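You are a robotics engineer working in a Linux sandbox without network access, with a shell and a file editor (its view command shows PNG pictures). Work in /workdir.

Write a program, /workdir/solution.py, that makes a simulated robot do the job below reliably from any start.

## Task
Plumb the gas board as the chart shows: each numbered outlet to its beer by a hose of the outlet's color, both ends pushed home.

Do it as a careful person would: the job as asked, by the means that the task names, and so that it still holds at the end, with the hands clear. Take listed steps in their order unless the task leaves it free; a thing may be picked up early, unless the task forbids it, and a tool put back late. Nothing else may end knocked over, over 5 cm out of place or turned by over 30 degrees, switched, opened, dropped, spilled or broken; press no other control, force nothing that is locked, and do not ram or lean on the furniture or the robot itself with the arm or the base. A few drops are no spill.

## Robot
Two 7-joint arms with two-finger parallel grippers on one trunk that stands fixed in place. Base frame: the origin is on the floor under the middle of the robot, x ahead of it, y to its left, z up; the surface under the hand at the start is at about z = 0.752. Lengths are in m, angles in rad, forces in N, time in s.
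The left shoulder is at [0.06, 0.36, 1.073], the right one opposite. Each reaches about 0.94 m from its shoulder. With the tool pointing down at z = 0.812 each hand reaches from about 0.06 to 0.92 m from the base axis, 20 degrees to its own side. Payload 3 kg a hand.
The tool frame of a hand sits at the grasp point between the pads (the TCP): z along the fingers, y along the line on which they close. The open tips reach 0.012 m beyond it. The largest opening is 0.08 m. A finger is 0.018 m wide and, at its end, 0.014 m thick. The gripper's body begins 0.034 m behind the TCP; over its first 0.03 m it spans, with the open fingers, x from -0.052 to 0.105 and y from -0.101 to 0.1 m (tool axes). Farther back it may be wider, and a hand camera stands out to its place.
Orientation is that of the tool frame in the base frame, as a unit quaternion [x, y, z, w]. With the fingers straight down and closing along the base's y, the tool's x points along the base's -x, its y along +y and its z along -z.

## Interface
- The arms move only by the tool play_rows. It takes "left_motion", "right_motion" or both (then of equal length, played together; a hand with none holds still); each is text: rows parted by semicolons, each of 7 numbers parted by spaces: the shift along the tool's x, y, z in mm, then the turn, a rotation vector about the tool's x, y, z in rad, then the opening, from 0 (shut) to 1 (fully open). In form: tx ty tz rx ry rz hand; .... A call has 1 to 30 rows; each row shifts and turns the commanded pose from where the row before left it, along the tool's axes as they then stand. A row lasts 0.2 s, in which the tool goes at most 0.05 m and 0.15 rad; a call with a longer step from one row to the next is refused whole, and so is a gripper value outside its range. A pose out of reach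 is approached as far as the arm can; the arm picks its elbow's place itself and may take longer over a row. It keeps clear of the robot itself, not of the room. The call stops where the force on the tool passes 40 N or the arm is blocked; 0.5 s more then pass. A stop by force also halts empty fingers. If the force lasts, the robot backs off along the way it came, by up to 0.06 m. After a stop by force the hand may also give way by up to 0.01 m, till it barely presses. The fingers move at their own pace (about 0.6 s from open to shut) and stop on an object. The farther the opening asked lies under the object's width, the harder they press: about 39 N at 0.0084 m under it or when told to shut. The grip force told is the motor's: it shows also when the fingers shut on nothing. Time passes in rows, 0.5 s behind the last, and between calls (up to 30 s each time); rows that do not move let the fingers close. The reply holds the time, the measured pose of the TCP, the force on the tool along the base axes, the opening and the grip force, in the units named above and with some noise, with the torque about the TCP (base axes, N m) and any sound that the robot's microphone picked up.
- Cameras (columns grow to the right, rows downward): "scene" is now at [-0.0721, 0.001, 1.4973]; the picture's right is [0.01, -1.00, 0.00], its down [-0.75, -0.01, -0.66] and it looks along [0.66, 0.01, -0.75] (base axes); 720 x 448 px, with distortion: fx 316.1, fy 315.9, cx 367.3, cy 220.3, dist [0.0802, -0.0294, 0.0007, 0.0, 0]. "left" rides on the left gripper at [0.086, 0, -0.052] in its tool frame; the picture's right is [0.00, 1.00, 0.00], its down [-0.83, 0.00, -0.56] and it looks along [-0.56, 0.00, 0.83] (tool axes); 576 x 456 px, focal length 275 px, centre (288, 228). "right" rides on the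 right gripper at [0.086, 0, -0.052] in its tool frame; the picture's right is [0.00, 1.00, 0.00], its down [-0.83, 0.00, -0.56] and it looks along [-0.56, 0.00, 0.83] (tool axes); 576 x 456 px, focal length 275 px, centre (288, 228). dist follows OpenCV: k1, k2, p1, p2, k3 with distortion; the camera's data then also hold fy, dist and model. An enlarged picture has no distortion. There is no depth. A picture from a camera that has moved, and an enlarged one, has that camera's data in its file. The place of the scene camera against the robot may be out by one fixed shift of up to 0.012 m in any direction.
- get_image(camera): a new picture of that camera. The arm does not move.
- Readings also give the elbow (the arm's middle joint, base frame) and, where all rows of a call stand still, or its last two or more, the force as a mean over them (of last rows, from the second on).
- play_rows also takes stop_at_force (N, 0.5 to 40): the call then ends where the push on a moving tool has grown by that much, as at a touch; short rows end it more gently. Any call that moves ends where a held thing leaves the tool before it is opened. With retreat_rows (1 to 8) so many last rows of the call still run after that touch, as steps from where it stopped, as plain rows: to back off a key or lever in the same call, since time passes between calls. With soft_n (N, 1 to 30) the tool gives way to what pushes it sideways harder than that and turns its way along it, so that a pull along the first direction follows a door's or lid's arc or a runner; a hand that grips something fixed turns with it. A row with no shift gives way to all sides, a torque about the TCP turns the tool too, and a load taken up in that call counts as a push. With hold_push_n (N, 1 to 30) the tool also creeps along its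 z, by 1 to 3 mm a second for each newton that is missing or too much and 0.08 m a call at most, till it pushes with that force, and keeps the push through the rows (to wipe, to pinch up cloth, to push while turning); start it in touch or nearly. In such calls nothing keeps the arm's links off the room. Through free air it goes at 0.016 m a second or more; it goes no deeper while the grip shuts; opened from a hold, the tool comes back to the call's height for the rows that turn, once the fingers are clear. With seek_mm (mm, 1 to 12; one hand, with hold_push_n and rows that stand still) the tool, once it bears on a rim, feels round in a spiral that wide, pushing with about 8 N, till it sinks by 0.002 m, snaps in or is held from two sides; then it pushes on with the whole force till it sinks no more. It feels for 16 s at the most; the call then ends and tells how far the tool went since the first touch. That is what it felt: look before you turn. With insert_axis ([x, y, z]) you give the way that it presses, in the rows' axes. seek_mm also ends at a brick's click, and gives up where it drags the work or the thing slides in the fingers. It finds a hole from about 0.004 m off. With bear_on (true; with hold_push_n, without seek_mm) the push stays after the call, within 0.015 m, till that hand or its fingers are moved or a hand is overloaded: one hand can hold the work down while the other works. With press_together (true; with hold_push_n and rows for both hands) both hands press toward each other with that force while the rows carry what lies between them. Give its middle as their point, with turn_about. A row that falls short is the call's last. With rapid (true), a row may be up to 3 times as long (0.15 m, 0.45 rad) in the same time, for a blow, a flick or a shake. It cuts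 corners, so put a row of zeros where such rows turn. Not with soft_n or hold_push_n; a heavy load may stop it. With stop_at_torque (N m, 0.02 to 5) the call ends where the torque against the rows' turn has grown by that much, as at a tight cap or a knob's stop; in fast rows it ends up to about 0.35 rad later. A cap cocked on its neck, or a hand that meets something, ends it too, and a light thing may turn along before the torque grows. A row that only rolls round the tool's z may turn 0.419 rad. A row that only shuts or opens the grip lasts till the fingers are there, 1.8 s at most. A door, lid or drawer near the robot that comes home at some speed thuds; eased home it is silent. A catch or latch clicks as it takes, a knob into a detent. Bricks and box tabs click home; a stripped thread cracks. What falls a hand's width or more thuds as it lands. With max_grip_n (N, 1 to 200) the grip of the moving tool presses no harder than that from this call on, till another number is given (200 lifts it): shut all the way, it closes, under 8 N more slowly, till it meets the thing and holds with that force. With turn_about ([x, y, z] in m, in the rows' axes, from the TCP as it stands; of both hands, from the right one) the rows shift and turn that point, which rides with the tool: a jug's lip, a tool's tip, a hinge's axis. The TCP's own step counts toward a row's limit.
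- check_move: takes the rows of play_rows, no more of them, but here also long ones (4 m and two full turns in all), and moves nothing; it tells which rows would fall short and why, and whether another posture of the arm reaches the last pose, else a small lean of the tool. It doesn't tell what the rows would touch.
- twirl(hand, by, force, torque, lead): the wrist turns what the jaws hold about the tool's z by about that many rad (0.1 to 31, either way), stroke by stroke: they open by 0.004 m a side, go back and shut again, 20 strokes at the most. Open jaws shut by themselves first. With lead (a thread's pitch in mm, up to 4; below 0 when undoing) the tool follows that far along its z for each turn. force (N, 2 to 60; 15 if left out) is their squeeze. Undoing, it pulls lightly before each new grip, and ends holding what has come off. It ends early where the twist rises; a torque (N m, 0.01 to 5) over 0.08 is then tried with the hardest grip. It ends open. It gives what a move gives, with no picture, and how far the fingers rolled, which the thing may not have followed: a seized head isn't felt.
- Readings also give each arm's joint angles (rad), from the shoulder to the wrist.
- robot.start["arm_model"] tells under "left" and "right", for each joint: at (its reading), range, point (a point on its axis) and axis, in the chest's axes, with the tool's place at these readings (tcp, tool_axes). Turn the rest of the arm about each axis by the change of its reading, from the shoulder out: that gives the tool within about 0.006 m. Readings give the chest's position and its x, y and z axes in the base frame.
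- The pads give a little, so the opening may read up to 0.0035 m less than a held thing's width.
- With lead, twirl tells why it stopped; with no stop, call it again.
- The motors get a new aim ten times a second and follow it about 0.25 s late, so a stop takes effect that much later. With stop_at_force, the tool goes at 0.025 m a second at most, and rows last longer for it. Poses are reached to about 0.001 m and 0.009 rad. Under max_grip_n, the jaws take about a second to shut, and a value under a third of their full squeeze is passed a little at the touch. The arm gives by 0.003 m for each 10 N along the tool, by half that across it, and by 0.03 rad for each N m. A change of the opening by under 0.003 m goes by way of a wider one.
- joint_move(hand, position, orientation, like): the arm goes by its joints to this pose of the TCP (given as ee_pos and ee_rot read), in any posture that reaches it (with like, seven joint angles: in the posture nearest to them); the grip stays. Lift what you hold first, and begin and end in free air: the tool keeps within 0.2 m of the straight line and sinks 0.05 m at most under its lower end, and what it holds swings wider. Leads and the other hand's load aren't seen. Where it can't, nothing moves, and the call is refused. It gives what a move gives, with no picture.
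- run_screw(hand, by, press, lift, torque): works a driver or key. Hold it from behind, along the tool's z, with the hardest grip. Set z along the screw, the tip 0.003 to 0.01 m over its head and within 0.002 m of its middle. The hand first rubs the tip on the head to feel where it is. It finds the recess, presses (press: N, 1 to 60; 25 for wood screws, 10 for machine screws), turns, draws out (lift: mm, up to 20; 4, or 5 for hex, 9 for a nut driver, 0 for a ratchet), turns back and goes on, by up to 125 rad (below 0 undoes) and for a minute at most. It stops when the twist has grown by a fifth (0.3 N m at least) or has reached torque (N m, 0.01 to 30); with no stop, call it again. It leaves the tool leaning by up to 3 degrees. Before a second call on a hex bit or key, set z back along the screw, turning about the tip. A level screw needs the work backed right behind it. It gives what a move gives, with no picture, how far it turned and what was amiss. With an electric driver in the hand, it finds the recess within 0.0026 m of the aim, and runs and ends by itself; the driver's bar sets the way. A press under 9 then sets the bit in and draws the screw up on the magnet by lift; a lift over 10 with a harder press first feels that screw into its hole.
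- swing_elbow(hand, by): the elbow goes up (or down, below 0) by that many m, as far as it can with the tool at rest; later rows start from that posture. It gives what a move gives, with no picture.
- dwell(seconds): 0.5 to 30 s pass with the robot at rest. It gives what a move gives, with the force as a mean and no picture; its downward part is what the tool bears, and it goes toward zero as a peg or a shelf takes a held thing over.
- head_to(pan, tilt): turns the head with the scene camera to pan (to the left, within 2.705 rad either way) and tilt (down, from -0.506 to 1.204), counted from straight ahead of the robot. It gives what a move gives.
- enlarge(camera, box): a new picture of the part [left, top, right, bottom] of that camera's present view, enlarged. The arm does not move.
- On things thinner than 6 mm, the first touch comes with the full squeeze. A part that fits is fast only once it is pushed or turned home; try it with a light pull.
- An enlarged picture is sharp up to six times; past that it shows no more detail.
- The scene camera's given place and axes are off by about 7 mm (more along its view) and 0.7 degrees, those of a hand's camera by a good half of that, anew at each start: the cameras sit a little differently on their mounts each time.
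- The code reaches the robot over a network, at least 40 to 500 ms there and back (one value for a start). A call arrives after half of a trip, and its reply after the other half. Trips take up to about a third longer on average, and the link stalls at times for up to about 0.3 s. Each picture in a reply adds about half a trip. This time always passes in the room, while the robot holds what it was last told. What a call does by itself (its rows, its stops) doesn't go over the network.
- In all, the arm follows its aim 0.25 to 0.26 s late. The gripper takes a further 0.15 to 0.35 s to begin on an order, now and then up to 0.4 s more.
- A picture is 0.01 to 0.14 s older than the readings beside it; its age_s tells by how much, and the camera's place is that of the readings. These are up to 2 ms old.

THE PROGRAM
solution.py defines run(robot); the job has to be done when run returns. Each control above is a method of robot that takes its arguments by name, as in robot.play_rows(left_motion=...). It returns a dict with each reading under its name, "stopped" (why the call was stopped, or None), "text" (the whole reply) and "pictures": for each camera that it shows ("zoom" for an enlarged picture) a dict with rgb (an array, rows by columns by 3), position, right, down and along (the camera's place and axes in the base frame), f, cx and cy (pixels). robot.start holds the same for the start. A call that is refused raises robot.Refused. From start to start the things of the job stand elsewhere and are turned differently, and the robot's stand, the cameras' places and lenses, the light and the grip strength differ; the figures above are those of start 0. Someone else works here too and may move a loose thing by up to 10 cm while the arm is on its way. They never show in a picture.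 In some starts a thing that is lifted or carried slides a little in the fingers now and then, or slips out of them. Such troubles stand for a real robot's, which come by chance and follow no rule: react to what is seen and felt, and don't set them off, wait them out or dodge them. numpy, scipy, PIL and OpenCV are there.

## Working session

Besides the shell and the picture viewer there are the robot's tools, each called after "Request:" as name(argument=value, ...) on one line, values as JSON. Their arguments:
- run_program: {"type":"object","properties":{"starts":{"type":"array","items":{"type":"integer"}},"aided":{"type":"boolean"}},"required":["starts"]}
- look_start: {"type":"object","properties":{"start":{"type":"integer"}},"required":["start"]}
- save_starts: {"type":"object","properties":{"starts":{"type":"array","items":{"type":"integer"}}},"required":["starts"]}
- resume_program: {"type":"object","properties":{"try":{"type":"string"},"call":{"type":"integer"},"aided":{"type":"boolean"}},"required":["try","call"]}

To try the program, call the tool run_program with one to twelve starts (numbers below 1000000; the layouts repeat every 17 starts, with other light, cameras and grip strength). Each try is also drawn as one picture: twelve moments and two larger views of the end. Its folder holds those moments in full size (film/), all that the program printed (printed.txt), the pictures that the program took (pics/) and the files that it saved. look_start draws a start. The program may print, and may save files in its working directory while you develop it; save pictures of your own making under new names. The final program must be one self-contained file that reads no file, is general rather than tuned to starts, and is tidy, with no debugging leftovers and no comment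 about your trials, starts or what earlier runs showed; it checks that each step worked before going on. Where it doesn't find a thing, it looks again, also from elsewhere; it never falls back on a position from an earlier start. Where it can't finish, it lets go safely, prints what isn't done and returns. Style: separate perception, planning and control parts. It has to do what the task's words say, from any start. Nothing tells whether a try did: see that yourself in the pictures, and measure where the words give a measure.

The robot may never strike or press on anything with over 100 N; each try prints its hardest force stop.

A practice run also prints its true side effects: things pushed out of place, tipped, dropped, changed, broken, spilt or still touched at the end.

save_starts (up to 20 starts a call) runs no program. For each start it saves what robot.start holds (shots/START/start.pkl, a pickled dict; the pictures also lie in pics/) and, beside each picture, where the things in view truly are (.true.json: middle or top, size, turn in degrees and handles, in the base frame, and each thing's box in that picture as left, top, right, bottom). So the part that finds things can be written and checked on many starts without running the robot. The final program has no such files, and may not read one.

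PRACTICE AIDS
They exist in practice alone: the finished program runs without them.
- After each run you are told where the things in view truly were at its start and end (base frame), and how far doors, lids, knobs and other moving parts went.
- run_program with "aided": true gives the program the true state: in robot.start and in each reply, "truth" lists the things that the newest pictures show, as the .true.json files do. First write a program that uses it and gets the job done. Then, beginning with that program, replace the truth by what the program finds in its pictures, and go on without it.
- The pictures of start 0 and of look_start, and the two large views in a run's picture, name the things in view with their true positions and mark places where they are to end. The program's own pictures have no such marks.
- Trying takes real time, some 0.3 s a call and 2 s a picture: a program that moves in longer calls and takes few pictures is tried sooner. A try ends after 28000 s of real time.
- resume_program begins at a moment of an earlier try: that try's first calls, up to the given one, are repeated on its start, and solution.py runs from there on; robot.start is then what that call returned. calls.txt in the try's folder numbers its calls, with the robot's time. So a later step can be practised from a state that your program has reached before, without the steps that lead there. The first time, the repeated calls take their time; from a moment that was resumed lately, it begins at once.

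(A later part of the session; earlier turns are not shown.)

```bash
cd /workdir; for s in 2 8 16; do echo "=== $s"; grep -E "##|held_plug|hanging_plugs|refit_spot|picture" runs/010_start$s/log.txt | awk '/picture/{p=p" "$4; next}{print p": "$0; p=""}' | sed -E 's/array//g; s/ +/ /g; s/np.float64//g' | cut -c1-210; done
```

```text
=== 2
 0 1 2 3 4 5 6 7 8 9 10 11 12 13 14 15 16 17: refit_spot 0.2s (True, (([-0.0009, -0.0021, 0.0007]), ([ 0.0242, -0.9997, -0.0076]), 'err [-1. -1.2 0.3] tilt 90/90'))
 18: held_plug 0.1s (([0.1, 0. , 8.3]), 11.0, 'was', ([ 0.7, -0. , 7.5]), 'err [-0.3 -0.3 -1.4] tilt 90/92')
 19 20: hanging_plugs 1.6s [(0.81, ([ 0.0012, -0.0549, -0.0038]), ([-0.4453, -0.1684, -0.8794]), 'err [-0.9 0.7 0.8] tilt 28/31')]
 21 22: held_plug 0.2s (([1.1, 0. , 1.1]), 1.6, 'was', ([2., 0., 0.]), 'err [0.6 2.4 1.3] tilt 30/31')
 23: held_plug 0.3s (([-1.7, 0. , 6.7]), 15.6, 'was', ([0.1, 0. , 8.3]), 'err [ 1.4 0.1 -1. ] tilt 86/95')
 24: held_plug 0.2s (([0.3, 0. , 0.9]), 2.8, 'was', ([1.1, 0. , 1.1]), 'err [-0.1 3. -0.1] tilt 63/66')
 25: held_plug 0.1s (([-0.3, 0. , 6.7]), 8.2, 'was', ([-1.7, 0. , 6.7]), 'err [ 0.5 -0.2 -0.6] tilt 98/100')
 26: held_plug 0.2s (([1.4, 0. , 0.8]), 1.2, 'was', ([0.3, 0. , 0.9]), 'err [ 0.6 1. -0.6] tilt 92/93')
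 27 28 29 30: refit_spot 0.2s (True, (([ 0.0009, -0.0008, -0.0006]), ([ 0.3341, 0.9424, -0.0184]), 'err [-0.5 -0.2 -1.1] tilt 89/90'))
 31: held_plug 0.1s (([-3.6, -0. , 10.2]), 15.7, 'was', ([0.5, 0. , 7.6]), 'err [-0.9 -3.2 -3.9] tilt 86/90')
 32 33: hanging_plugs 1.4s []
: ## Setback: no plug is seen to hang from the hose
 34: held_plug 0.2s (([-2.4, 0. , 9.9]), 12.5, 'was', ([-3.6, -0. , 10.2]), 'err [ 3. -0.1 -2.8] tilt 78/79')
 35 36: hanging_plugs 1.1s []
: ## Setback: no plug is seen to hang from the hose
 37: held_plug 0.3s (([0.1, 0. , 6.4]), 24.8, 'was', ([-2.4, 0. , 9.9]), 'err [0.9 0.3 0.3] tilt 78/91')
 38 39: hanging_plugs 1.5s [(0.85, ([-0.0035, 0.0577, -0.0244]), ([-0.4456, 0.246 , -0.8608]), 'err [ 1.2 -0.6 -0.8] tilt 31/31')]
 40 41: held_plug 0.1s (([0.6, 0. , 0.2]), 2.6, 'was', ([2., 0., 0.]), 'err [ 0.4 -2. 0.3] tilt 29/30')
 42: held_plug 0.2s (([-0.3, 0. , 8.5]), 16.1, 'was', ([0.1, 0. , 6.4]), 'err [ 0.1 0.1 -1.1] tilt 99/103')
 43: held_plug 0.1s (([-0.3, 0. , 0.2]), 3.1, 'was', ([0.6, 0. , 0.2]), 'err [-0. -2.3 -0.6] tilt 64/67')
 44: held_plug 0.1s (([-1.3, 0. , 7.9]), 15.5, 'was', ([-0.3, 0. , 8.5]), 'err [ 0.4 0.9 -1.5] tilt 90/94')
 45: held_plug 0.2s (([-0.2, 0. , 1. ]), 3.2, 'was', ([-0.3, 0. , 0.2]), 'err [ 0.5 -1. -1.8] tilt 90/92')
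 46 47 48 49: refit_spot 0.1s (True, (([ 0.0008, -0.001 , -0.0008]), ([0.1768, 0.9842, 0.0068]), 'err [-169.8 -201.4 -35.2] tilt 90/89'))
 50: held_plug 0.2s (([-6.7, -0. , 15.1]), -0.4, 'was', ([ 0.8, -0. , 6.9]), 'err [-172.9 -204.8 293. ] tilt 102/89')
 51 52: hanging_plugs 1.5s []
: ## Setback: no plug is seen to hang from the hose
 53: held_plug 0.2s (([-8.2, 0. , 11.5]), 13.5, 'was', ([-6.7, -0. , 15.1]), 'err [-91.4 63.4 396.3] tilt 77/89')
 54 55: hanging_plugs 1.4s [(0.66, ([0.0021, 0.0024, 0.17 ]), ([-0.9772, -0.079 , -0.197 ]), 'err [-102.5 66.5 399.3] tilt 79/89')]
 56: ## Setback: the hanging plug has moved
 57: held_plug 0.2s (([-3.6, 0. , 9.4]), 17.6, 'was', ([-8.2, 0. , 11.5]), 'err [-96.4 57.5 399.1] tilt 72/89')
 58 59: hanging_plugs 1.3s []
: ## Setback: no plug is seen to hang from the hose
 60: held_plug 0.2s (([-0.9, 0. , 8.1]), 9.6, 'was', ([-3.6, 0. , 9.4]), 'err [-101.8 63.9 401.3] tilt 80/89')
 61 62: hanging_plugs 1.6s [(0.92, ([0.0018, 0.0544, 0.0042]), ([-0.4611, 0.1369, -0.8768]), 'err [-33.5 118.8 226.8] tilt 29/89')]
 63 64: held_plug 0.2s (([0.1, 0. , 0.1]), 2.1, 'was', ([2., 0., 0.]), 'err [-32.9 117.2 229. ] tilt 28/89')
 65: held_plug 0.3s (([0.7, 0. , 5.4]), 20.1, 'was', ([-0.9, 0. , 8.1]), 'err [-106. 64.1 412.8] tilt 80/89')
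 66: held_plug 0.1s (([ 1.4, 0. , -0.5]), 1.1, 'was', ([0.1, 0. , 0.1]), 'err [ -0.1 -9. 102.5] tilt 66/90')
 67: held_plug 0.2s (([-2. , 0. , 8.1]), 17.2, 'was', ([0.7, 0. , 5.4]), 'err [42.9 24.5 21.7] tilt 93/89')
 68: held_plug 0.3s (([1. , 0. , 0.3]), 1.7, 'was', ([ 1.4, 0. , -0.5]), 'err [-132.8 -26.3 25.4] tilt 89/90')
 69 70 71 72: refit_spot 0.2s (True, (([-0.0005, -0.0016, 0.0012]), ([-0.0305, -0.9995, 0.0059]), 'err [-0.5 -0.9 0.8] tilt 90/90'))
 73: held_plug 0.1s (([-3.3, 0. , 8. ]), 25.2, 'was', ([-1.3, 0. , 7.7]), 'err [ 0.2 1.2 -2.4] tilt 86/90')
 74 75: hanging_plugs 0.9s [(0.72, ([-0.0026, -0.0541, -0.001 ]), ([-0.4565, -0.1783, -0.8717]), 'err [-0.7 0.5 0.6] tilt 29/31')]
 76 77: held_plug 0.2s (([ 4. , 0. , -2.5]), -2.0, 'was', ([2., 0., 0.]), 'err [ 0.2 -0.2 -0.1] tilt 31/31')
 78: held_plug 0.2s (([-8.5, 0. , 10.4]), 33.7, 'was', ([-3.3, 0. , 8. ]), 'err [ 4.6 -0.1 -6.3] tilt 81/93')
 79: held_plug 0.2s (([ 1.7, 0. , -0.9]), 0.8, 'was', ([ 4. , 0. , -2.5]), 'err [1.2 1.9 1.6] tilt 30/31')
 80 81: hanging_plugs 1.1s [(0.92, ([-0.0071, 0.0475, -0.0035]), ([-0.487 , 0.1422, -0.8617]), 'err [ 0.5 -1.1 -0.9] tilt 30/30')]
 82 83: held_plug 0.2s (([-0.3, 0. , 1. ]), 3.8, 'was', ([2., 0., 0.]), 'err [ 0.2 -1.8 0.7] tilt 29/30')
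 84: held_plug 0.2s (([ 4.7, 0. , -2.7]), -1.6, 'was', ([ 1.7, 0. , -0.9]), 'err [-0.3 -0.1 0.4] tilt 92/92')
 85: held_plug 0.1s (([-0.4, 0. , 1.1]), 1.9, 'was', ([-0.3, 0. , 1. ]), 'err [-0.1 -1.3 -1.5] tilt 67/68')
 86: held_plug 0.1s (([ 3. , 0. , -2.4]), 0.2, 'was', ([ 4.7, 0. , -2.7]), 'err [-0.3 1.4 -0.8] tilt 88/89')
 87: held_plug 0.2s (([0.9, 0. , 0.3]), 1.7, 'was', ([-0.4, 0. , 1.1]), 'err [-0. 0.5 -0.6] tilt 90/91')
 88 89 90 91: refit_spot 0.2s (True, (([-0.0013, 0.0001, -0.0004]), ([-0.4033, -0.9149, -0.0207]), 'err [-0.5 0.3 -0.9] tilt 89/90'))
 92: held_plug 0.1s (([0.3, 0. , 8.5]), 10.8, 'was', ([-0.1, -0. , 7.5]), 'err [-0.5 -0.7 -1.4] tilt 90/91')
 93 94: hanging_plugs 1.5s [(0.8, ([ 0.0006, -0.0562, 0.0043]), ([-0.4999, -0.1221, -0.8575]), 'err [-0.5 0.6 0.9] tilt 31/31')]
 95 96: held_plug 0.2s (([-0.6, 0. , 1.9]), 2.9, 'was', ([2., 0., 0.]), 'err [1.7 3.6 2.9] tilt 30/31')
 97: held_plug 0.2s (([-1.8, -0. , 6.8]), 22.7, 'was', ([0.3, 0. , 8.5]), 'err [ 2.1 -0.3 -0.3] tilt 78/91')
 98: held_plug 0.2s (([ 1.6, 0. , -0. ]), 2.2, 'was', ([-0.6, 0. , 1.9]), 'err [ 0.3 2. -0.4] tilt 66/67')
 99: held_plug 0.1s (([0.7, 0. , 7.2]), 10.4, 'was', ([-1.8, -0. , 6.8]), 'err [0.1 0.4 0.1] tilt 102/103')
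 100: held_plug 0.2s (([0.2, 0. , 0.9]), 2.2, 'was', ([ 1.6, 0. , -0. ]), 'err [-0.5 2.4 -2.3] tilt 90/92')
 101 102 103 104: refit_spot 0.2s (True, (([0.0006, 0.0001, 0.0002]), ([ 0.3104, 0.9499, -0.036 ]), 'err [-0.5 0.1 -0.3] tilt 88/90'))
 105: held_plug 0.1s (([-2.1, 0. , 8.8]), 23.5, 'was', ([-0.6, 0. , 8.6]), 'err [-1.2 -0.9 -0.8] tilt 88/90')
 106 107: hanging_plugs 1.4s [(0.77, ([ 0.0024, -0.0566, -0.0014]), ([-0.4727, -0.1351, -0.8708]), 'err [ 1. -1.9 -0.7] tilt 29/30')]
 108 109: held_plug 0.2s (([-1. , 0. , 1.2]), 3.4, 'was', ([2., 0., 0.]), 'err [ 1.3 -1.2 2.4] tilt 30/29')
 110: held_plug 0.2s (([-2.7, 0. , 10.6]), 24.7, 'was', ([-2.1, 0. , 8.8]), 'err [ 0.2 -0.2 -2.6] tilt 89/92')
 111: held_plug 0.1s (([-0.7, 0. , 0.8]), 2.1, 'was', ([-1. , 0. , 1.2]), 'err [ 0.1 -2.3 -1.6] tilt 66/68')
 112: held_plug 0.2s (([-0.7, 0. , 2.9]), 52.7, 'was', ([-2.7, 0. , 10.6]), 'err [0.3 2.6 3.2] tilt 62/93')
: ## Setback: the plug has slid in the fingers
 113: held_plug 0.1s (([-0.4, 0. , 0.8]), 2.3, 'was', ([-0.7, 0. , 0.8]), 'err [-0.2 -1.7 -1.5] tilt 66/68')
 114 115: hanging_plugs 1.9s [(0.78, ([ 0.0041, -0.0585, 0.0169]), ([-0.4382, -0.1453, -0.8871]), 'err [-0.9 2.2 1.5] tilt 27/29')]
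 116 117: held_plug 0.1s (([-0.4, 0. , 2.1]), 3.8, 'was', ([2., 0., 0.]), 'err [0.6 2. 2.2] tilt 27/28')
 118: held_plug 0.3s (([-2. , 0. , 1.2]), 5.2, 'was', ([-0.4, 0. , 0.8]), 'err [ 3. -0.4 -1.8] tilt 87/92')
 119: held_plug 0.1s (([-1.3, 0. , 2.6]), 7.4, 'was', ([-0.4, 0. , 2.1]), 'err [ 0.1 4.3 -0.6] tilt 61/67')
 120: held_plug 0.1s (([-0.7, 0. , 0.3]), 2.0, 'was', ([-2. , 0. , 1.2]), 'err [ 0.2 -1.7 -1.1] tilt 93/95')
 121: held_plug 0.2s (([1.1, 0. , 0.6]), 3.1, 'was', ([-1.3, 0. , 2.6]), 'err [ 0.4 1. -0.3] tilt 95/96')
 122: ## All lines are plumbed as the chart shows.
=== 8
 0 1 2 3 4 5 6 7 8 9 10 11 12 13 14 15 16 17: refit_spot 0.2s (True, (([ 0.001 , -0.0015, -0.0002]), ([-0.5109, 0.8593, -0.0228]), 'err [-99.3 -28.8 -0.7] tilt 89/91'))
 18: held_plug 0.1s (([ 0.8, -0. , 8.4]), 11.9, 'was', ([0.1, 0. , 8.2]), 'err [-101.5 -26.7 334.1] tilt 90/90')
 19 20: hanging_plugs 0.8s [(0.88, ([0.0049, 0.0558, 0.0008]), ([-0.4631, 0.162 , -0.8713]), 'err [ 26.6 -271.2 257.5] tilt 29/90')]
 21 22: held_plug 0.1s (([-0.1, 0. , -0.8]), 3.9, 'was', ([2., 0., 0.]), 'err [ 26.7 -272.9 260. ] tilt 29/90')
 23: held_plug 0.2s (([-0.8, -0. , 9.5]), 14.3, 'was', ([ 0.8, -0. , 8.4]), 'err [-57.4 252.1 442.4] tilt 87/90')
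 24: held_plug 0.1s (([ 0.7, 0. , -0.7]), 2.5, 'was', ([-0.1, 0. , -0.8]), 'err [ -22.5 -196.4 137.8] tilt 66/90')
 25: held_plug 0.1s (([ 0.3, -0. , 10.2]), 17.9, 'was', ([-0.8, -0. , 9.5]), 'err [-47.3 187.7 57.6] tilt 86/90')
 26: held_plug 0.1s (([ 2.1, 0. , -1.6]), 1.2, 'was', ([ 0.7, 0. , -0.7]), 'err [ 35.8 -176.2 59.5] tilt 91/90')
 27 28 29 30: refit_spot 0.2s (True, (([ 0.0015, -0.0006, -0.0009]), ([0.2991, 0.9537, 0.0312]), 'err [ 0.3 -0.6 -1.2] tilt 92/90'))
 31: held_plug 0.1s (([ 0.7, -0. , 8.8]), 11.3, 'was', ([0.6, 0. , 8.4]), 'err [-0.3 -1.1 -0.2] tilt 90/91')
 32 33: hanging_plugs 1.3s [(0.77, ([-0.0015, -0.053 , -0.0046]), ([-0.4933, -0.1428, -0.858 ]), 'err [ 0.1 1.3 -0.9] tilt 31/31')]
 34 35: held_plug 0.1s (([0.4, 0. , 1.8]), 2.3, 'was', ([2., 0., 0.]), 'err [ 0.4 -0. 1.3] tilt 31/30')
 36: held_plug 0.2s (([-0.8, -0. , 9.2]), 12.4, 'was', ([ 0.7, -0. , 8.8]), 'err [ 2.1 -0. -2. ] tilt 89/94')
 37: held_plug 0.1s (([1.3, 0. , 1.4]), 1.5, 'was', ([0.4, 0. , 1.8]), 'err [-0.2 -0.4 0.1] tilt 66/66')
 38: held_plug 0.2s (([0.5, 0. , 9.2]), 13.5, 'was', ([-0.8, -0. , 9.2]), 'err [-0.4 0.7 -1.7] tilt 89/95')
 39: held_plug 0.1s (([0.8, 0. , 2. ]), 1.4, 'was', ([1.3, 0. , 1.4]), 'err [ 0.4 -0.6 -1. ] tilt 90/90')
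 40 41 42 43: refit_spot 0.1s (True, (([ 0.0003, 0.0012, -0.0001]), ([-0.1393, -0.9901, -0.0191]), 'err [ 0.1 1.8 -0.5] tilt 89/90'))
 44: held_plug 0.1s (([0.6, 0. , 7.9]), 11.3, 'was', ([ 0.5, -0. , 7.3]), 'err [ 0.1 0.4 -1.5] tilt 90/90')
 45 46: hanging_plugs 1.2s [(0.87, ([-0.0009, -0.0548, 0.0052]), ([-0.4909, -0.1346, -0.8608]), 'err [-0.1 1.5 1.8] tilt 31/30')]
 47 48: held_plug 0.1s (([ 1. , 0. , -0.8]), 0.9, 'was', ([2., 0., 0.]), 'err [0.2 1.4 1.6] tilt 30/30')
 49: held_plug 0.2s (([-0.1, 0. , 8.4]), 10.6, 'was', ([0.6, 0. , 7.9]), 'err [ 1.5 0.5 -0.9] tilt 91/90')
 50: held_plug 0.2s (([ 2.3, 0. , -1.2]), 0.6, 'was', ([ 1. , 0. , -0.8]), 'err [ 0.2 0.4 -0.3] tilt 65/65')
 51: held_plug 0.1s (([-0.6, 0. , 7.9]), 12.8, 'was', ([-0.1, 0. , 8.4]), 'err [ 0.5 -1.7 -1.9] tilt 88/89')
 52: held_plug 0.2s (([ 2.4, 0. , -0.9]), 1.1, 'was', ([ 2.3, 0. , -1.2]), 'err [-0.1 0.8 -0.7] tilt 89/90')
 53 54 55 56: refit_spot 0.2s (True, (([ 0.0004, -0.0002, -0.0007]), ([-0.0546, 0.9982, 0.0256]), 'err [ 0.5 -0.7 -1.1] tilt 91/90'))
 57: held_plug 0.1s (([-0.4, 0. , 7.3]), 12.2, 'was', ([ 0.3, -0. , 6.9]), 'err [-1. -1.5 -0.8] tilt 89/90')
 58 59: hanging_plugs 1.3s [(0.88, ([-0.0017, 0.056 , -0.0031]), ([-0.4679, 0.1577, -0.8696]), 'err [ 1. 1.1 -0.5] tilt 30/30')]
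 60 61: held_plug 0.1s (([0.4, 0. , 1.1]), 3.4, 'was', ([2., 0., 0.]), 'err [ 1.2 -0.5 1. ] tilt 29/30')
 62: held_plug 0.2s (([-2.5, -0. , 10.2]), 11.0, 'was', ([-0.4, 0. , 7.3]), 'err [ 3. 0.5 -4.4] tilt 91/93')
 63: held_plug 0.1s (([0.2, 0. , 2.3]), 2.4, 'was', ([0.4, 0. , 1.1]), 'err [ 0.2 -2.6 -0.7] tilt 66/67')
 64: held_plug 0.1s (([0.1, 0. , 8.1]), 10.4, 'was', ([-2.5, -0. , 10.2]), 'err [-0.2 0.9 -1.6] tilt 90/92')
 65: held_plug 0.2s (([0.2, 0. , 1.6]), 2.0, 'was', ([0.2, 0. , 2.3]), 'err [ 0.3 -2. -0.6] tilt 91/92')
 66 67 68 69: refit_spot 0.0s (False, (([-0.0037, -0.0004, 0.0043]), ([-0.0157, 0.9999, 0. ]), 'err [-2. 49.6 -0.9] tilt 90/90'))
 70 71: hanging_plugs 1.4s [(0.75, ([ 0.0359, 0.0077, -0.0063]), ([-0.4923, -0.0341, -0.8697]), 'err [-0.3 7.3 3.3] tilt 30/28')]
 72 73: held_plug 0.1s (([0.4, 0. , 0.1]), 3.9, 'was', ([2., 0., 0.]), 'err [2.1 2.5 3.4] tilt 28/28')
 74: held_plug 0.1s (([-0.3, 0. , 0.2]), 4.6, 'was', ([0.4, 0. , 0.1]), 'err [1.4 3.1 3.8] tilt 27/28')
 75 76: hanging_plugs 1.3s []
: ## Setback: no plug is seen to hang from the hose
 77: held_plug 0.2s (([ 2.7, -0. , -0.8]), 0.4, 'was', ([-0.3, 0. , 0.2]), 'err [ 1.7 0.2 -1.1] tilt 94/96')
 78 79: hanging_plugs 1.7s [(0.85, ([0.0015, 0.0618, 0.0139]), ([-0.4795, 0.2395, -0.8442]), 'err [ 0.2 -0.9 0.6] tilt 32/33')]
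 80 81: held_plug 0.1s (([-0.3, 0. , 2.3]), 4.1, 'was', ([2., 0., 0.]), 'err [ 1.1 -2.1 1.7] tilt 31/33')
 82: held_plug 0.2s (([ 4.1, -0. , -1.8]), -1.5, 'was', ([ 2.7, -0. , -0.8]), 'err [ 0.3 0.2 -0.1] tilt 92/92')
 83: held_plug 0.1s (([2.5, 0. , 1.5]), 1.9, 'was', ([-0.3, 0. , 2.3]), 'err [-0.3 -0.2 -0.4] tilt 67/68')
 84: held_plug 0.1s (([ 4.6, 0. , -3.6]), -1.3, 'was', ([ 4.1, -0. , -1.8]), 'err [ 0.3 -0.9 0.4] tilt 90/90')
 85: held_plug 0.1s (([1.5, 0. , 1.1]), 0.7, 'was', ([2.5, 0. , 1.5]), 'err [ 0.4 -0. 0.2] tilt 91/91')
 86 87 88 89: refit_spot 0.2s (True, (([-0.0008, -0.0005, 0.0008]), ([ 0.1489, -0.9884, 0.0302]), 'err [0.2 0.2 0.4] tilt 92/90'))
 90: held_plug 0.1s (([-1. , 0. , 8.5]), 11.4, 'was', ([0.6, 0. , 8.1]), 'err [-0.6 1.8 -1.7] tilt 90/92')
 91 92: hanging_plugs 0.5s [(0.83, ([-0.0022, -0.0523, 0.0016]), ([-0.4694, -0.1402, -0.8718]), 'err [-0.3 1. 1.2] tilt 29/30')]
 93 94: held_plug 0.1s (([1. , 0. , 0.4]), 2.1, 'was', ([2., 0., 0.]), 'err [1.4 2.1 2.5] tilt 29/31')
 95: held_plug 0.3s (([-2.7, 0. , 9.9]), 9.9, 'was', ([-1. , 0. , 8.5]), 'err [ 2.9 -0.4 -3. ] tilt 91/92')
 96: held_plug 0.2s (([2.5, 0. , 1.1]), -1.2, 'was', ([1. , 0. , 0.4]), 'err [-0.2 2.6 -1.6] tilt 68/67')
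 97: held_plug 0.1s (([-0.1, 0. , 7.8]), 9.6, 'was', ([-2.7, 0. , 9.9]), 'err [-0.2 -1.1 -0.6] tilt 90/91')
 98: held_plug 0.2s (([ 2.9, 0. , -0.1]), 1.2, 'was', ([2.5, 0. , 1.1]), 'err [ 0.4 0.8 -1.1] tilt 88/89')
 99: ## All lines are plumbed as the chart shows.
=== 16
 0 1 2 3 4 5 6 7 8 9 10 11 12 13 14 15 16 17: refit_spot 0.2s (True, (([-0. , 0.001 , 0.0006]), ([-0.0372, -0.9993, 0.0104]), 'err [0.2 0.7 0.6] tilt 91/90'))
 18: held_plug 0.2s (([1.6, 0. , 7.4]), 14.0, 'was', ([0.9, 0. , 7.2]), 'err [ 0.6 0.9 -0.1] tilt 87/90')
 19 20: hanging_plugs 1.9s [(0.85, ([-0.0002, -0.0571, -0.0009]), ([-0.4458, -0.1536, -0.8818]), 'err [-0.2 1. 1. ] tilt 28/31')]
 21 22: held_plug 0.3s (([0.4, 0. , 1.1]), 3.0, 'was', ([2., 0., 0.]), 'err [1. 1.6 2.2] tilt 28/29')
 23: held_plug 0.2s (([-1.8, -0. , 9.9]), 14.0, 'was', ([1.6, 0. , 7.4]), 'err [ 3. 0.2 -3. ] tilt 90/93')
 24: held_plug 0.2s (([ 0. , -0. , 2.3]), 4.1, 'was', ([0.4, 0. , 1.1]), 'err [-0.3 3.4 -1.1] tilt 64/66')
 25: held_plug 0.1s (([-0.2, -0. , 8.6]), 14.2, 'was', ([-1.8, -0. , 9.9]), 'err [ 0.6 -1.8 -1.5] tilt 90/92')
 26: held_plug 0.1s (([1.9, 0. , 1. ]), 4.0, 'was', ([ 0. , -0. , 2.3]), 'err [ 0.2 1.3 -0.9] tilt 90/92')
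 27 28 29 30: refit_spot 0.2s (True, (([ 0.0002, -0.0001, 0.0002]), ([0.1269, 0.9919, 0.0018]), 'err [-0.3 -0.9 0.2] tilt 90/90'))
 31: held_plug 0.1s (([0.4, 0. , 6.5]), 8.3, 'was', ([0.6, 0. , 7.4]), 'err [ 0.5 -0.8 0.5] tilt 94/94')
 32 33: hanging_plugs 0.9s [(0.82, ([0.0009, 0.0595, 0.0011]), ([-0.4626, 0.1724, -0.8697]), 'err [0. 0.4 1.1] tilt 30/30')]
 34 35: held_plug 0.2s (([ 1.4, -0. , 0.8]), 4.1, 'was', ([2., 0., 0.]), 'err [1.2 0.2 1.4] tilt 28/29')
 36: held_plug 0.2s (([-0.5, -0. , 7.4]), 10.8, 'was', ([0.4, 0. , 6.5]), 'err [ 1.7 0.4 -0.5] tilt 87/91')
 37: held_plug 0.3s (([3.3, 0. , 1.3]), -1.6, 'was', ([ 1.4, -0. , 0.8]), 'err [0.2 0.8 0.4] tilt 70/67')
 38: held_plug 0.2s (([ 0.9, -0. , 6.3]), 8.9, 'was', ([-0.5, -0. , 7.4]), 'err [ 0.5 -0.4 0.8] tilt 92/93')
 39: held_plug 0.1s (([2.7, 0. , 1.2]), 0.8, 'was', ([3.3, 0. , 1.3]), 'err [-0. -0.1 0.1] tilt 88/87')
 40 41 42 43: refit_spot 0.1s (True, (([0.0005, 0.0019, 0.0002]), ([-0.3683, -0.9297, 0.0064]), 'err [0.7 1.9 0.1] tilt 90/90'))
 44: held_plug 0.1s (([-0.9, 0. , 8.5]), 10.9, 'was', ([0.3, 0. , 7.4]), 'err [ 1.3 2. -1.1] tilt 91/92')
 45 46: hanging_plugs 0.9s [(0.87, ([-0.0025, -0.0517, 0.0008]), ([-0.4641, -0.1274, -0.8766]), 'err [0.5 0.4 0.7] tilt 29/30')]
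 47 48: held_plug 0.1s (([0.2, 0. , 0.9]), 3.0, 'was', ([2., 0., 0.]), 'err [0.1 0.7 0.7] tilt 28/29')
 49: held_plug 0.2s (([-0.2, 0. , 7.7]), 12.1, 'was', ([-0.9, 0. , 8.5]), 'err [ 2.8 0.2 -1.5] tilt 89/92')
 50: held_plug 0.1s (([0.2, 0. , 1.2]), 4.1, 'was', ([0.2, 0. , 0.9]), 'err [ 0.3 1.8 -0.6] tilt 64/67')
 51: held_plug 0.1s (([0.4, 0. , 8.3]), 10.4, 'was', ([-0.2, 0. , 7.7]), 'err [ 0.4 -1.7 -1.3] tilt 92/93')
 52: held_plug 0.1s (([ 1.3, -0. , 1.8]), 3.4, 'was', ([0.2, 0. , 1.2]), 'err [-0.2 0.6 -0.9] tilt 91/93')
 53 54 55 56: refit_spot 0.0s (False, (([-0.0054, 0.0017, 0.0056]), ([0.1004, 0.9949, 0. ]), 'err [-131.8 -14.3 -1.3] tilt 90/98'))
 57 58: hanging_plugs 2.4s []
: ## Setback: no plug is seen to hang from the hose
 59 60: hanging_plugs 1.2s [(0.79, ([0.0044, 0.0003, 0.0226]), ([ 0.1662, -0.0257, -0.9858]), 'err [0.1 1.6 0.3] tilt 10/10'), (0.76, ([ 0.074 , -0.0002, 0.0498]), ([ 0.1974, -0.0377, -0.9796]), 'err [-0.2 1.1 
 61 62: held_plug 0.1s (([-1. , 0. , 1.8]), 2.9, 'was', ([2., 0., 0.]), 'err [-0.5 -0.7 2.7] tilt 11/10')
 63: held_plug 0.1s (([-0.5, 0. , 1.5]), 2.1, 'was', ([-1. , 0. , 1.8]), 'err [-0.1 -0.1 1.4] tilt 10/10')
 64 65: hanging_plugs 1.3s [(0.86, ([ 0.0036, 0.0522, -0.037 ]), ([-0.345 , 0.2151, -0.9136]), 'err [-0.1 -1.8 -0.2] tilt 24/29')]
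 66 67: held_plug 0.1s (([-0.8, 0. , 1.5]), 7.5, 'was', ([2., 0., 0.]), 'err [2. 1.1 4.3] tilt 31/29')
 68: held_plug 0.3s (([-3.4, -0. , 3.5]), 4.8, 'was', ([-0.5, 0. , 1.5]), 'err [ 4.7 0.2 -2.2] tilt 87/91')
 69: held_plug 0.1s (([1.8, 0. , 0.6]), 8.1, 'was', ([-0.8, 0. , 1.5]), 'err [ 0.3 2.6 -0.1] tilt 64/67')
 70: held_plug 0.1s (([-1.5, -0. , 2.6]), 4.1, 'was', ([-3.4, -0. , 3.5]), 'err [ 0.6 -2.3 -1.9] tilt 91/94')
 71: held_plug 0.1s (([ 2.2, -0. , 0.9]), 5.7, 'was', ([1.8, 0. , 0.6]), 'err [-0. 1.9 -1. ] tilt 93/95')
 72 73 74 75: refit_spot 0.0s (False, (([0.0003, 0.0011, 0.003 ]), ([-0.9644, 0.2645, 0. ]), 'err [ -24.2 -184.8 -35.8] tilt 90/90'))
 76 77: hanging_plugs 1.5s [(0.68, ([-0.0365, -0.0008, 0.1488]), ([-0.9071, 0.0002, -0.4209]), 'err [ -8.4 63.6 377.9] tilt 65/90')]
 78 79: held_plug 0.2s (([-3.1, 0. , 4.2]), 4.1, 'was', ([2., 0., 0.]), 'err [ -3.5 57.6 383.1] tilt 73/90')
 80: held_plug 0.2s (([-2.7, 0. , 3.5]), 4.4, 'was', ([-3.1, 0. , 4.2]), 'err [ -3.9 58. 382.9] tilt 73/90')
 81 82: hanging_plugs 0.8s [(0.82, ([-0.0042, 0.0519, -0.0028]), ([-0.4905, 0.0866, -0.8671]), 'err [-39.2 -14.4 220.2] tilt 30/90')]
 83 84: held_plug 0.1s (([0.8, 0. , 0.4]), 5.8, 'was', ([2., 0., 0.]), 'err [-38.1 -12.4 222.3] tilt 30/90')
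 85: held_plug 0.3s (([-2.9, 0. , 4.4]), 4.4, 'was', ([-2.7, 0. , 3.5]), 'err [-15.7 -66.9 410.8] tilt 90/90')
 86: held_plug 0.1s (([2.6, 0. , 0.1]), 7.8, 'was', ([0.8, 0. , 0.4]), 'err [ 1.3 8.8 104.5] tilt 63/90')
 87: held_plug 0.1s (([-1.1, -0. , 3.5]), 2.0, 'was', ([-2.9, 0. , 4.4]), 'err [-40.3 -23. 25.4] tilt 93/90')
 88: held_plug 0.2s (([ 3.9, -0. , 0.4]), 6.2, 'was', ([2.6, 0. , 0.1]), 'err [43.9 24.3 25.7] tilt 91/90')
 89 90 91 92: refit_spot 0.0s (False, (([-0.0004, -0.0009, 0.0019]), ([-0.8726, 0.4885, 0. ]), 'err [-42. 26.5 -3. ] tilt 90/90'))
 93 94: hanging_plugs 1.6s [(0.85, ([-0.0066, 0.0132, -0.0277]), ([ 0.5037, -0.0016, -0.8639]), 'err [-0.2 1.6 0.3] tilt 30/31')]
 95: ## Setback: the hanging plug has moved
 96 97: hanging_plugs 1.4s [(0.85, ([-0.0072, -0.0002, -0.0279]), ([ 0.5 , -0.0425, -0.865 ]), 'err [ 0.2 -2.9 0.1] tilt 30/31')]
 98 99: held_plug 0.1s (([0.6, 0. , 0.3]), 2.9, 'was', ([2., 0., 0.]), 'err [-0.5 0.7 1.8] tilt 30/30')
 100: held_plug 0.1s (([ 1. , -0. , -0.1]), 2.9, 'was', ([0.6, 0. , 0.3]), 'err [-0.4 0.4 1.4] tilt 30/30')
 101 102: hanging_plugs 1.7s [(0.68, ([ 0.0006, -0.0545, 0.0093]), ([-0.4857, -0.1173, -0.8662]), 'err [-0.3 2.7 -0.8] tilt 30/33')]
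 103 104: held_plug 0.2s (([1.5, 0. , 1.7]), 2.1, 'was', ([2., 0., 0.]), 'err [0.7 1.6 0.2] tilt 32/32')
 105: held_plug 0.2s (([ 0.9, -0. , 0.3]), 4.9, 'was', ([ 1. , -0. , -0.1]), 'err [ 1.7 -0.2 -0.6] tilt 88/90')
 106: held_plug 0.1s (([0.9, 0. , 2.2]), 4.8, 'was', ([1.5, 0. , 1.7]), 'err [-0.2 -1.1 0.1] tilt 62/63')
 107: held_plug 0.1s (([ 3.1, 0. , -0.4]), 3.1, 'was', ([ 0.9, -0. , 0.3]), 'err [-0.5 0.1 0.1] tilt 92/93')
 108: held_plug 0.1s (([0.3, 0. , 3. ]), 4.2, 'was', ([0.9, 0. , 2.2]), 'err [ 0.1 -1.3 -0.7] tilt 91/92')
 109: ## All lines are plumbed as the chart shows.
```

```bash
cd /workdir; ls; ls dev runs; wc -l dev/p*.py; cat dev/build.sh; nproc; free -g
```

```text
dev
pics
runs
shots
solution.py
start0
tmp
dev:
__pycache__
aid.py
build.sh
core.py
geo.py
kin.py
lib0.py
mont.py
p0_head.py
p1_dims.py
p2_view.py
p3_chart.py
p4_plug.py
p4_q_hose.py
p5_arm.py
p6_plan.py
p7_ctl.py
p8_job.py
rec.py
show.py
t_ba.py
t_board.py
t_prof.py

runs:
002_start1
003_start0
004_start0
005_start0
006_start0
006_start13
006_start16
006_start8
007_start11
007_start2
007_start9
009_start11
009_start2
009_start9
010_start16
010_start2
010_start8
  108 dev/p0_head.py
   45 dev/p1_dims.py
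  213 dev/p2_view.py
   98 dev/p3_chart.py
  169 dev/p4_plug.py
  120 dev/p4_q_hose.py
   70 dev/p5_arm.py
  150 dev/p6_plan.py
  143 dev/p7_ctl.py
  281 dev/p8_job.py
 1397 total
#!/bin/bash
cd /workdir; cat $(LC_ALL=C ls dev/p[0-9]_*.py) > dev/core.py
if [ "$1" = final ]; then cp dev/core.py solution.py; else cat dev/core.py dev/rec.py > solution.py; fi
2
               total        used        free      shared  buff/cache   available
Mem:               3           0           3           0           0           3
Swap:              0           0           0
```

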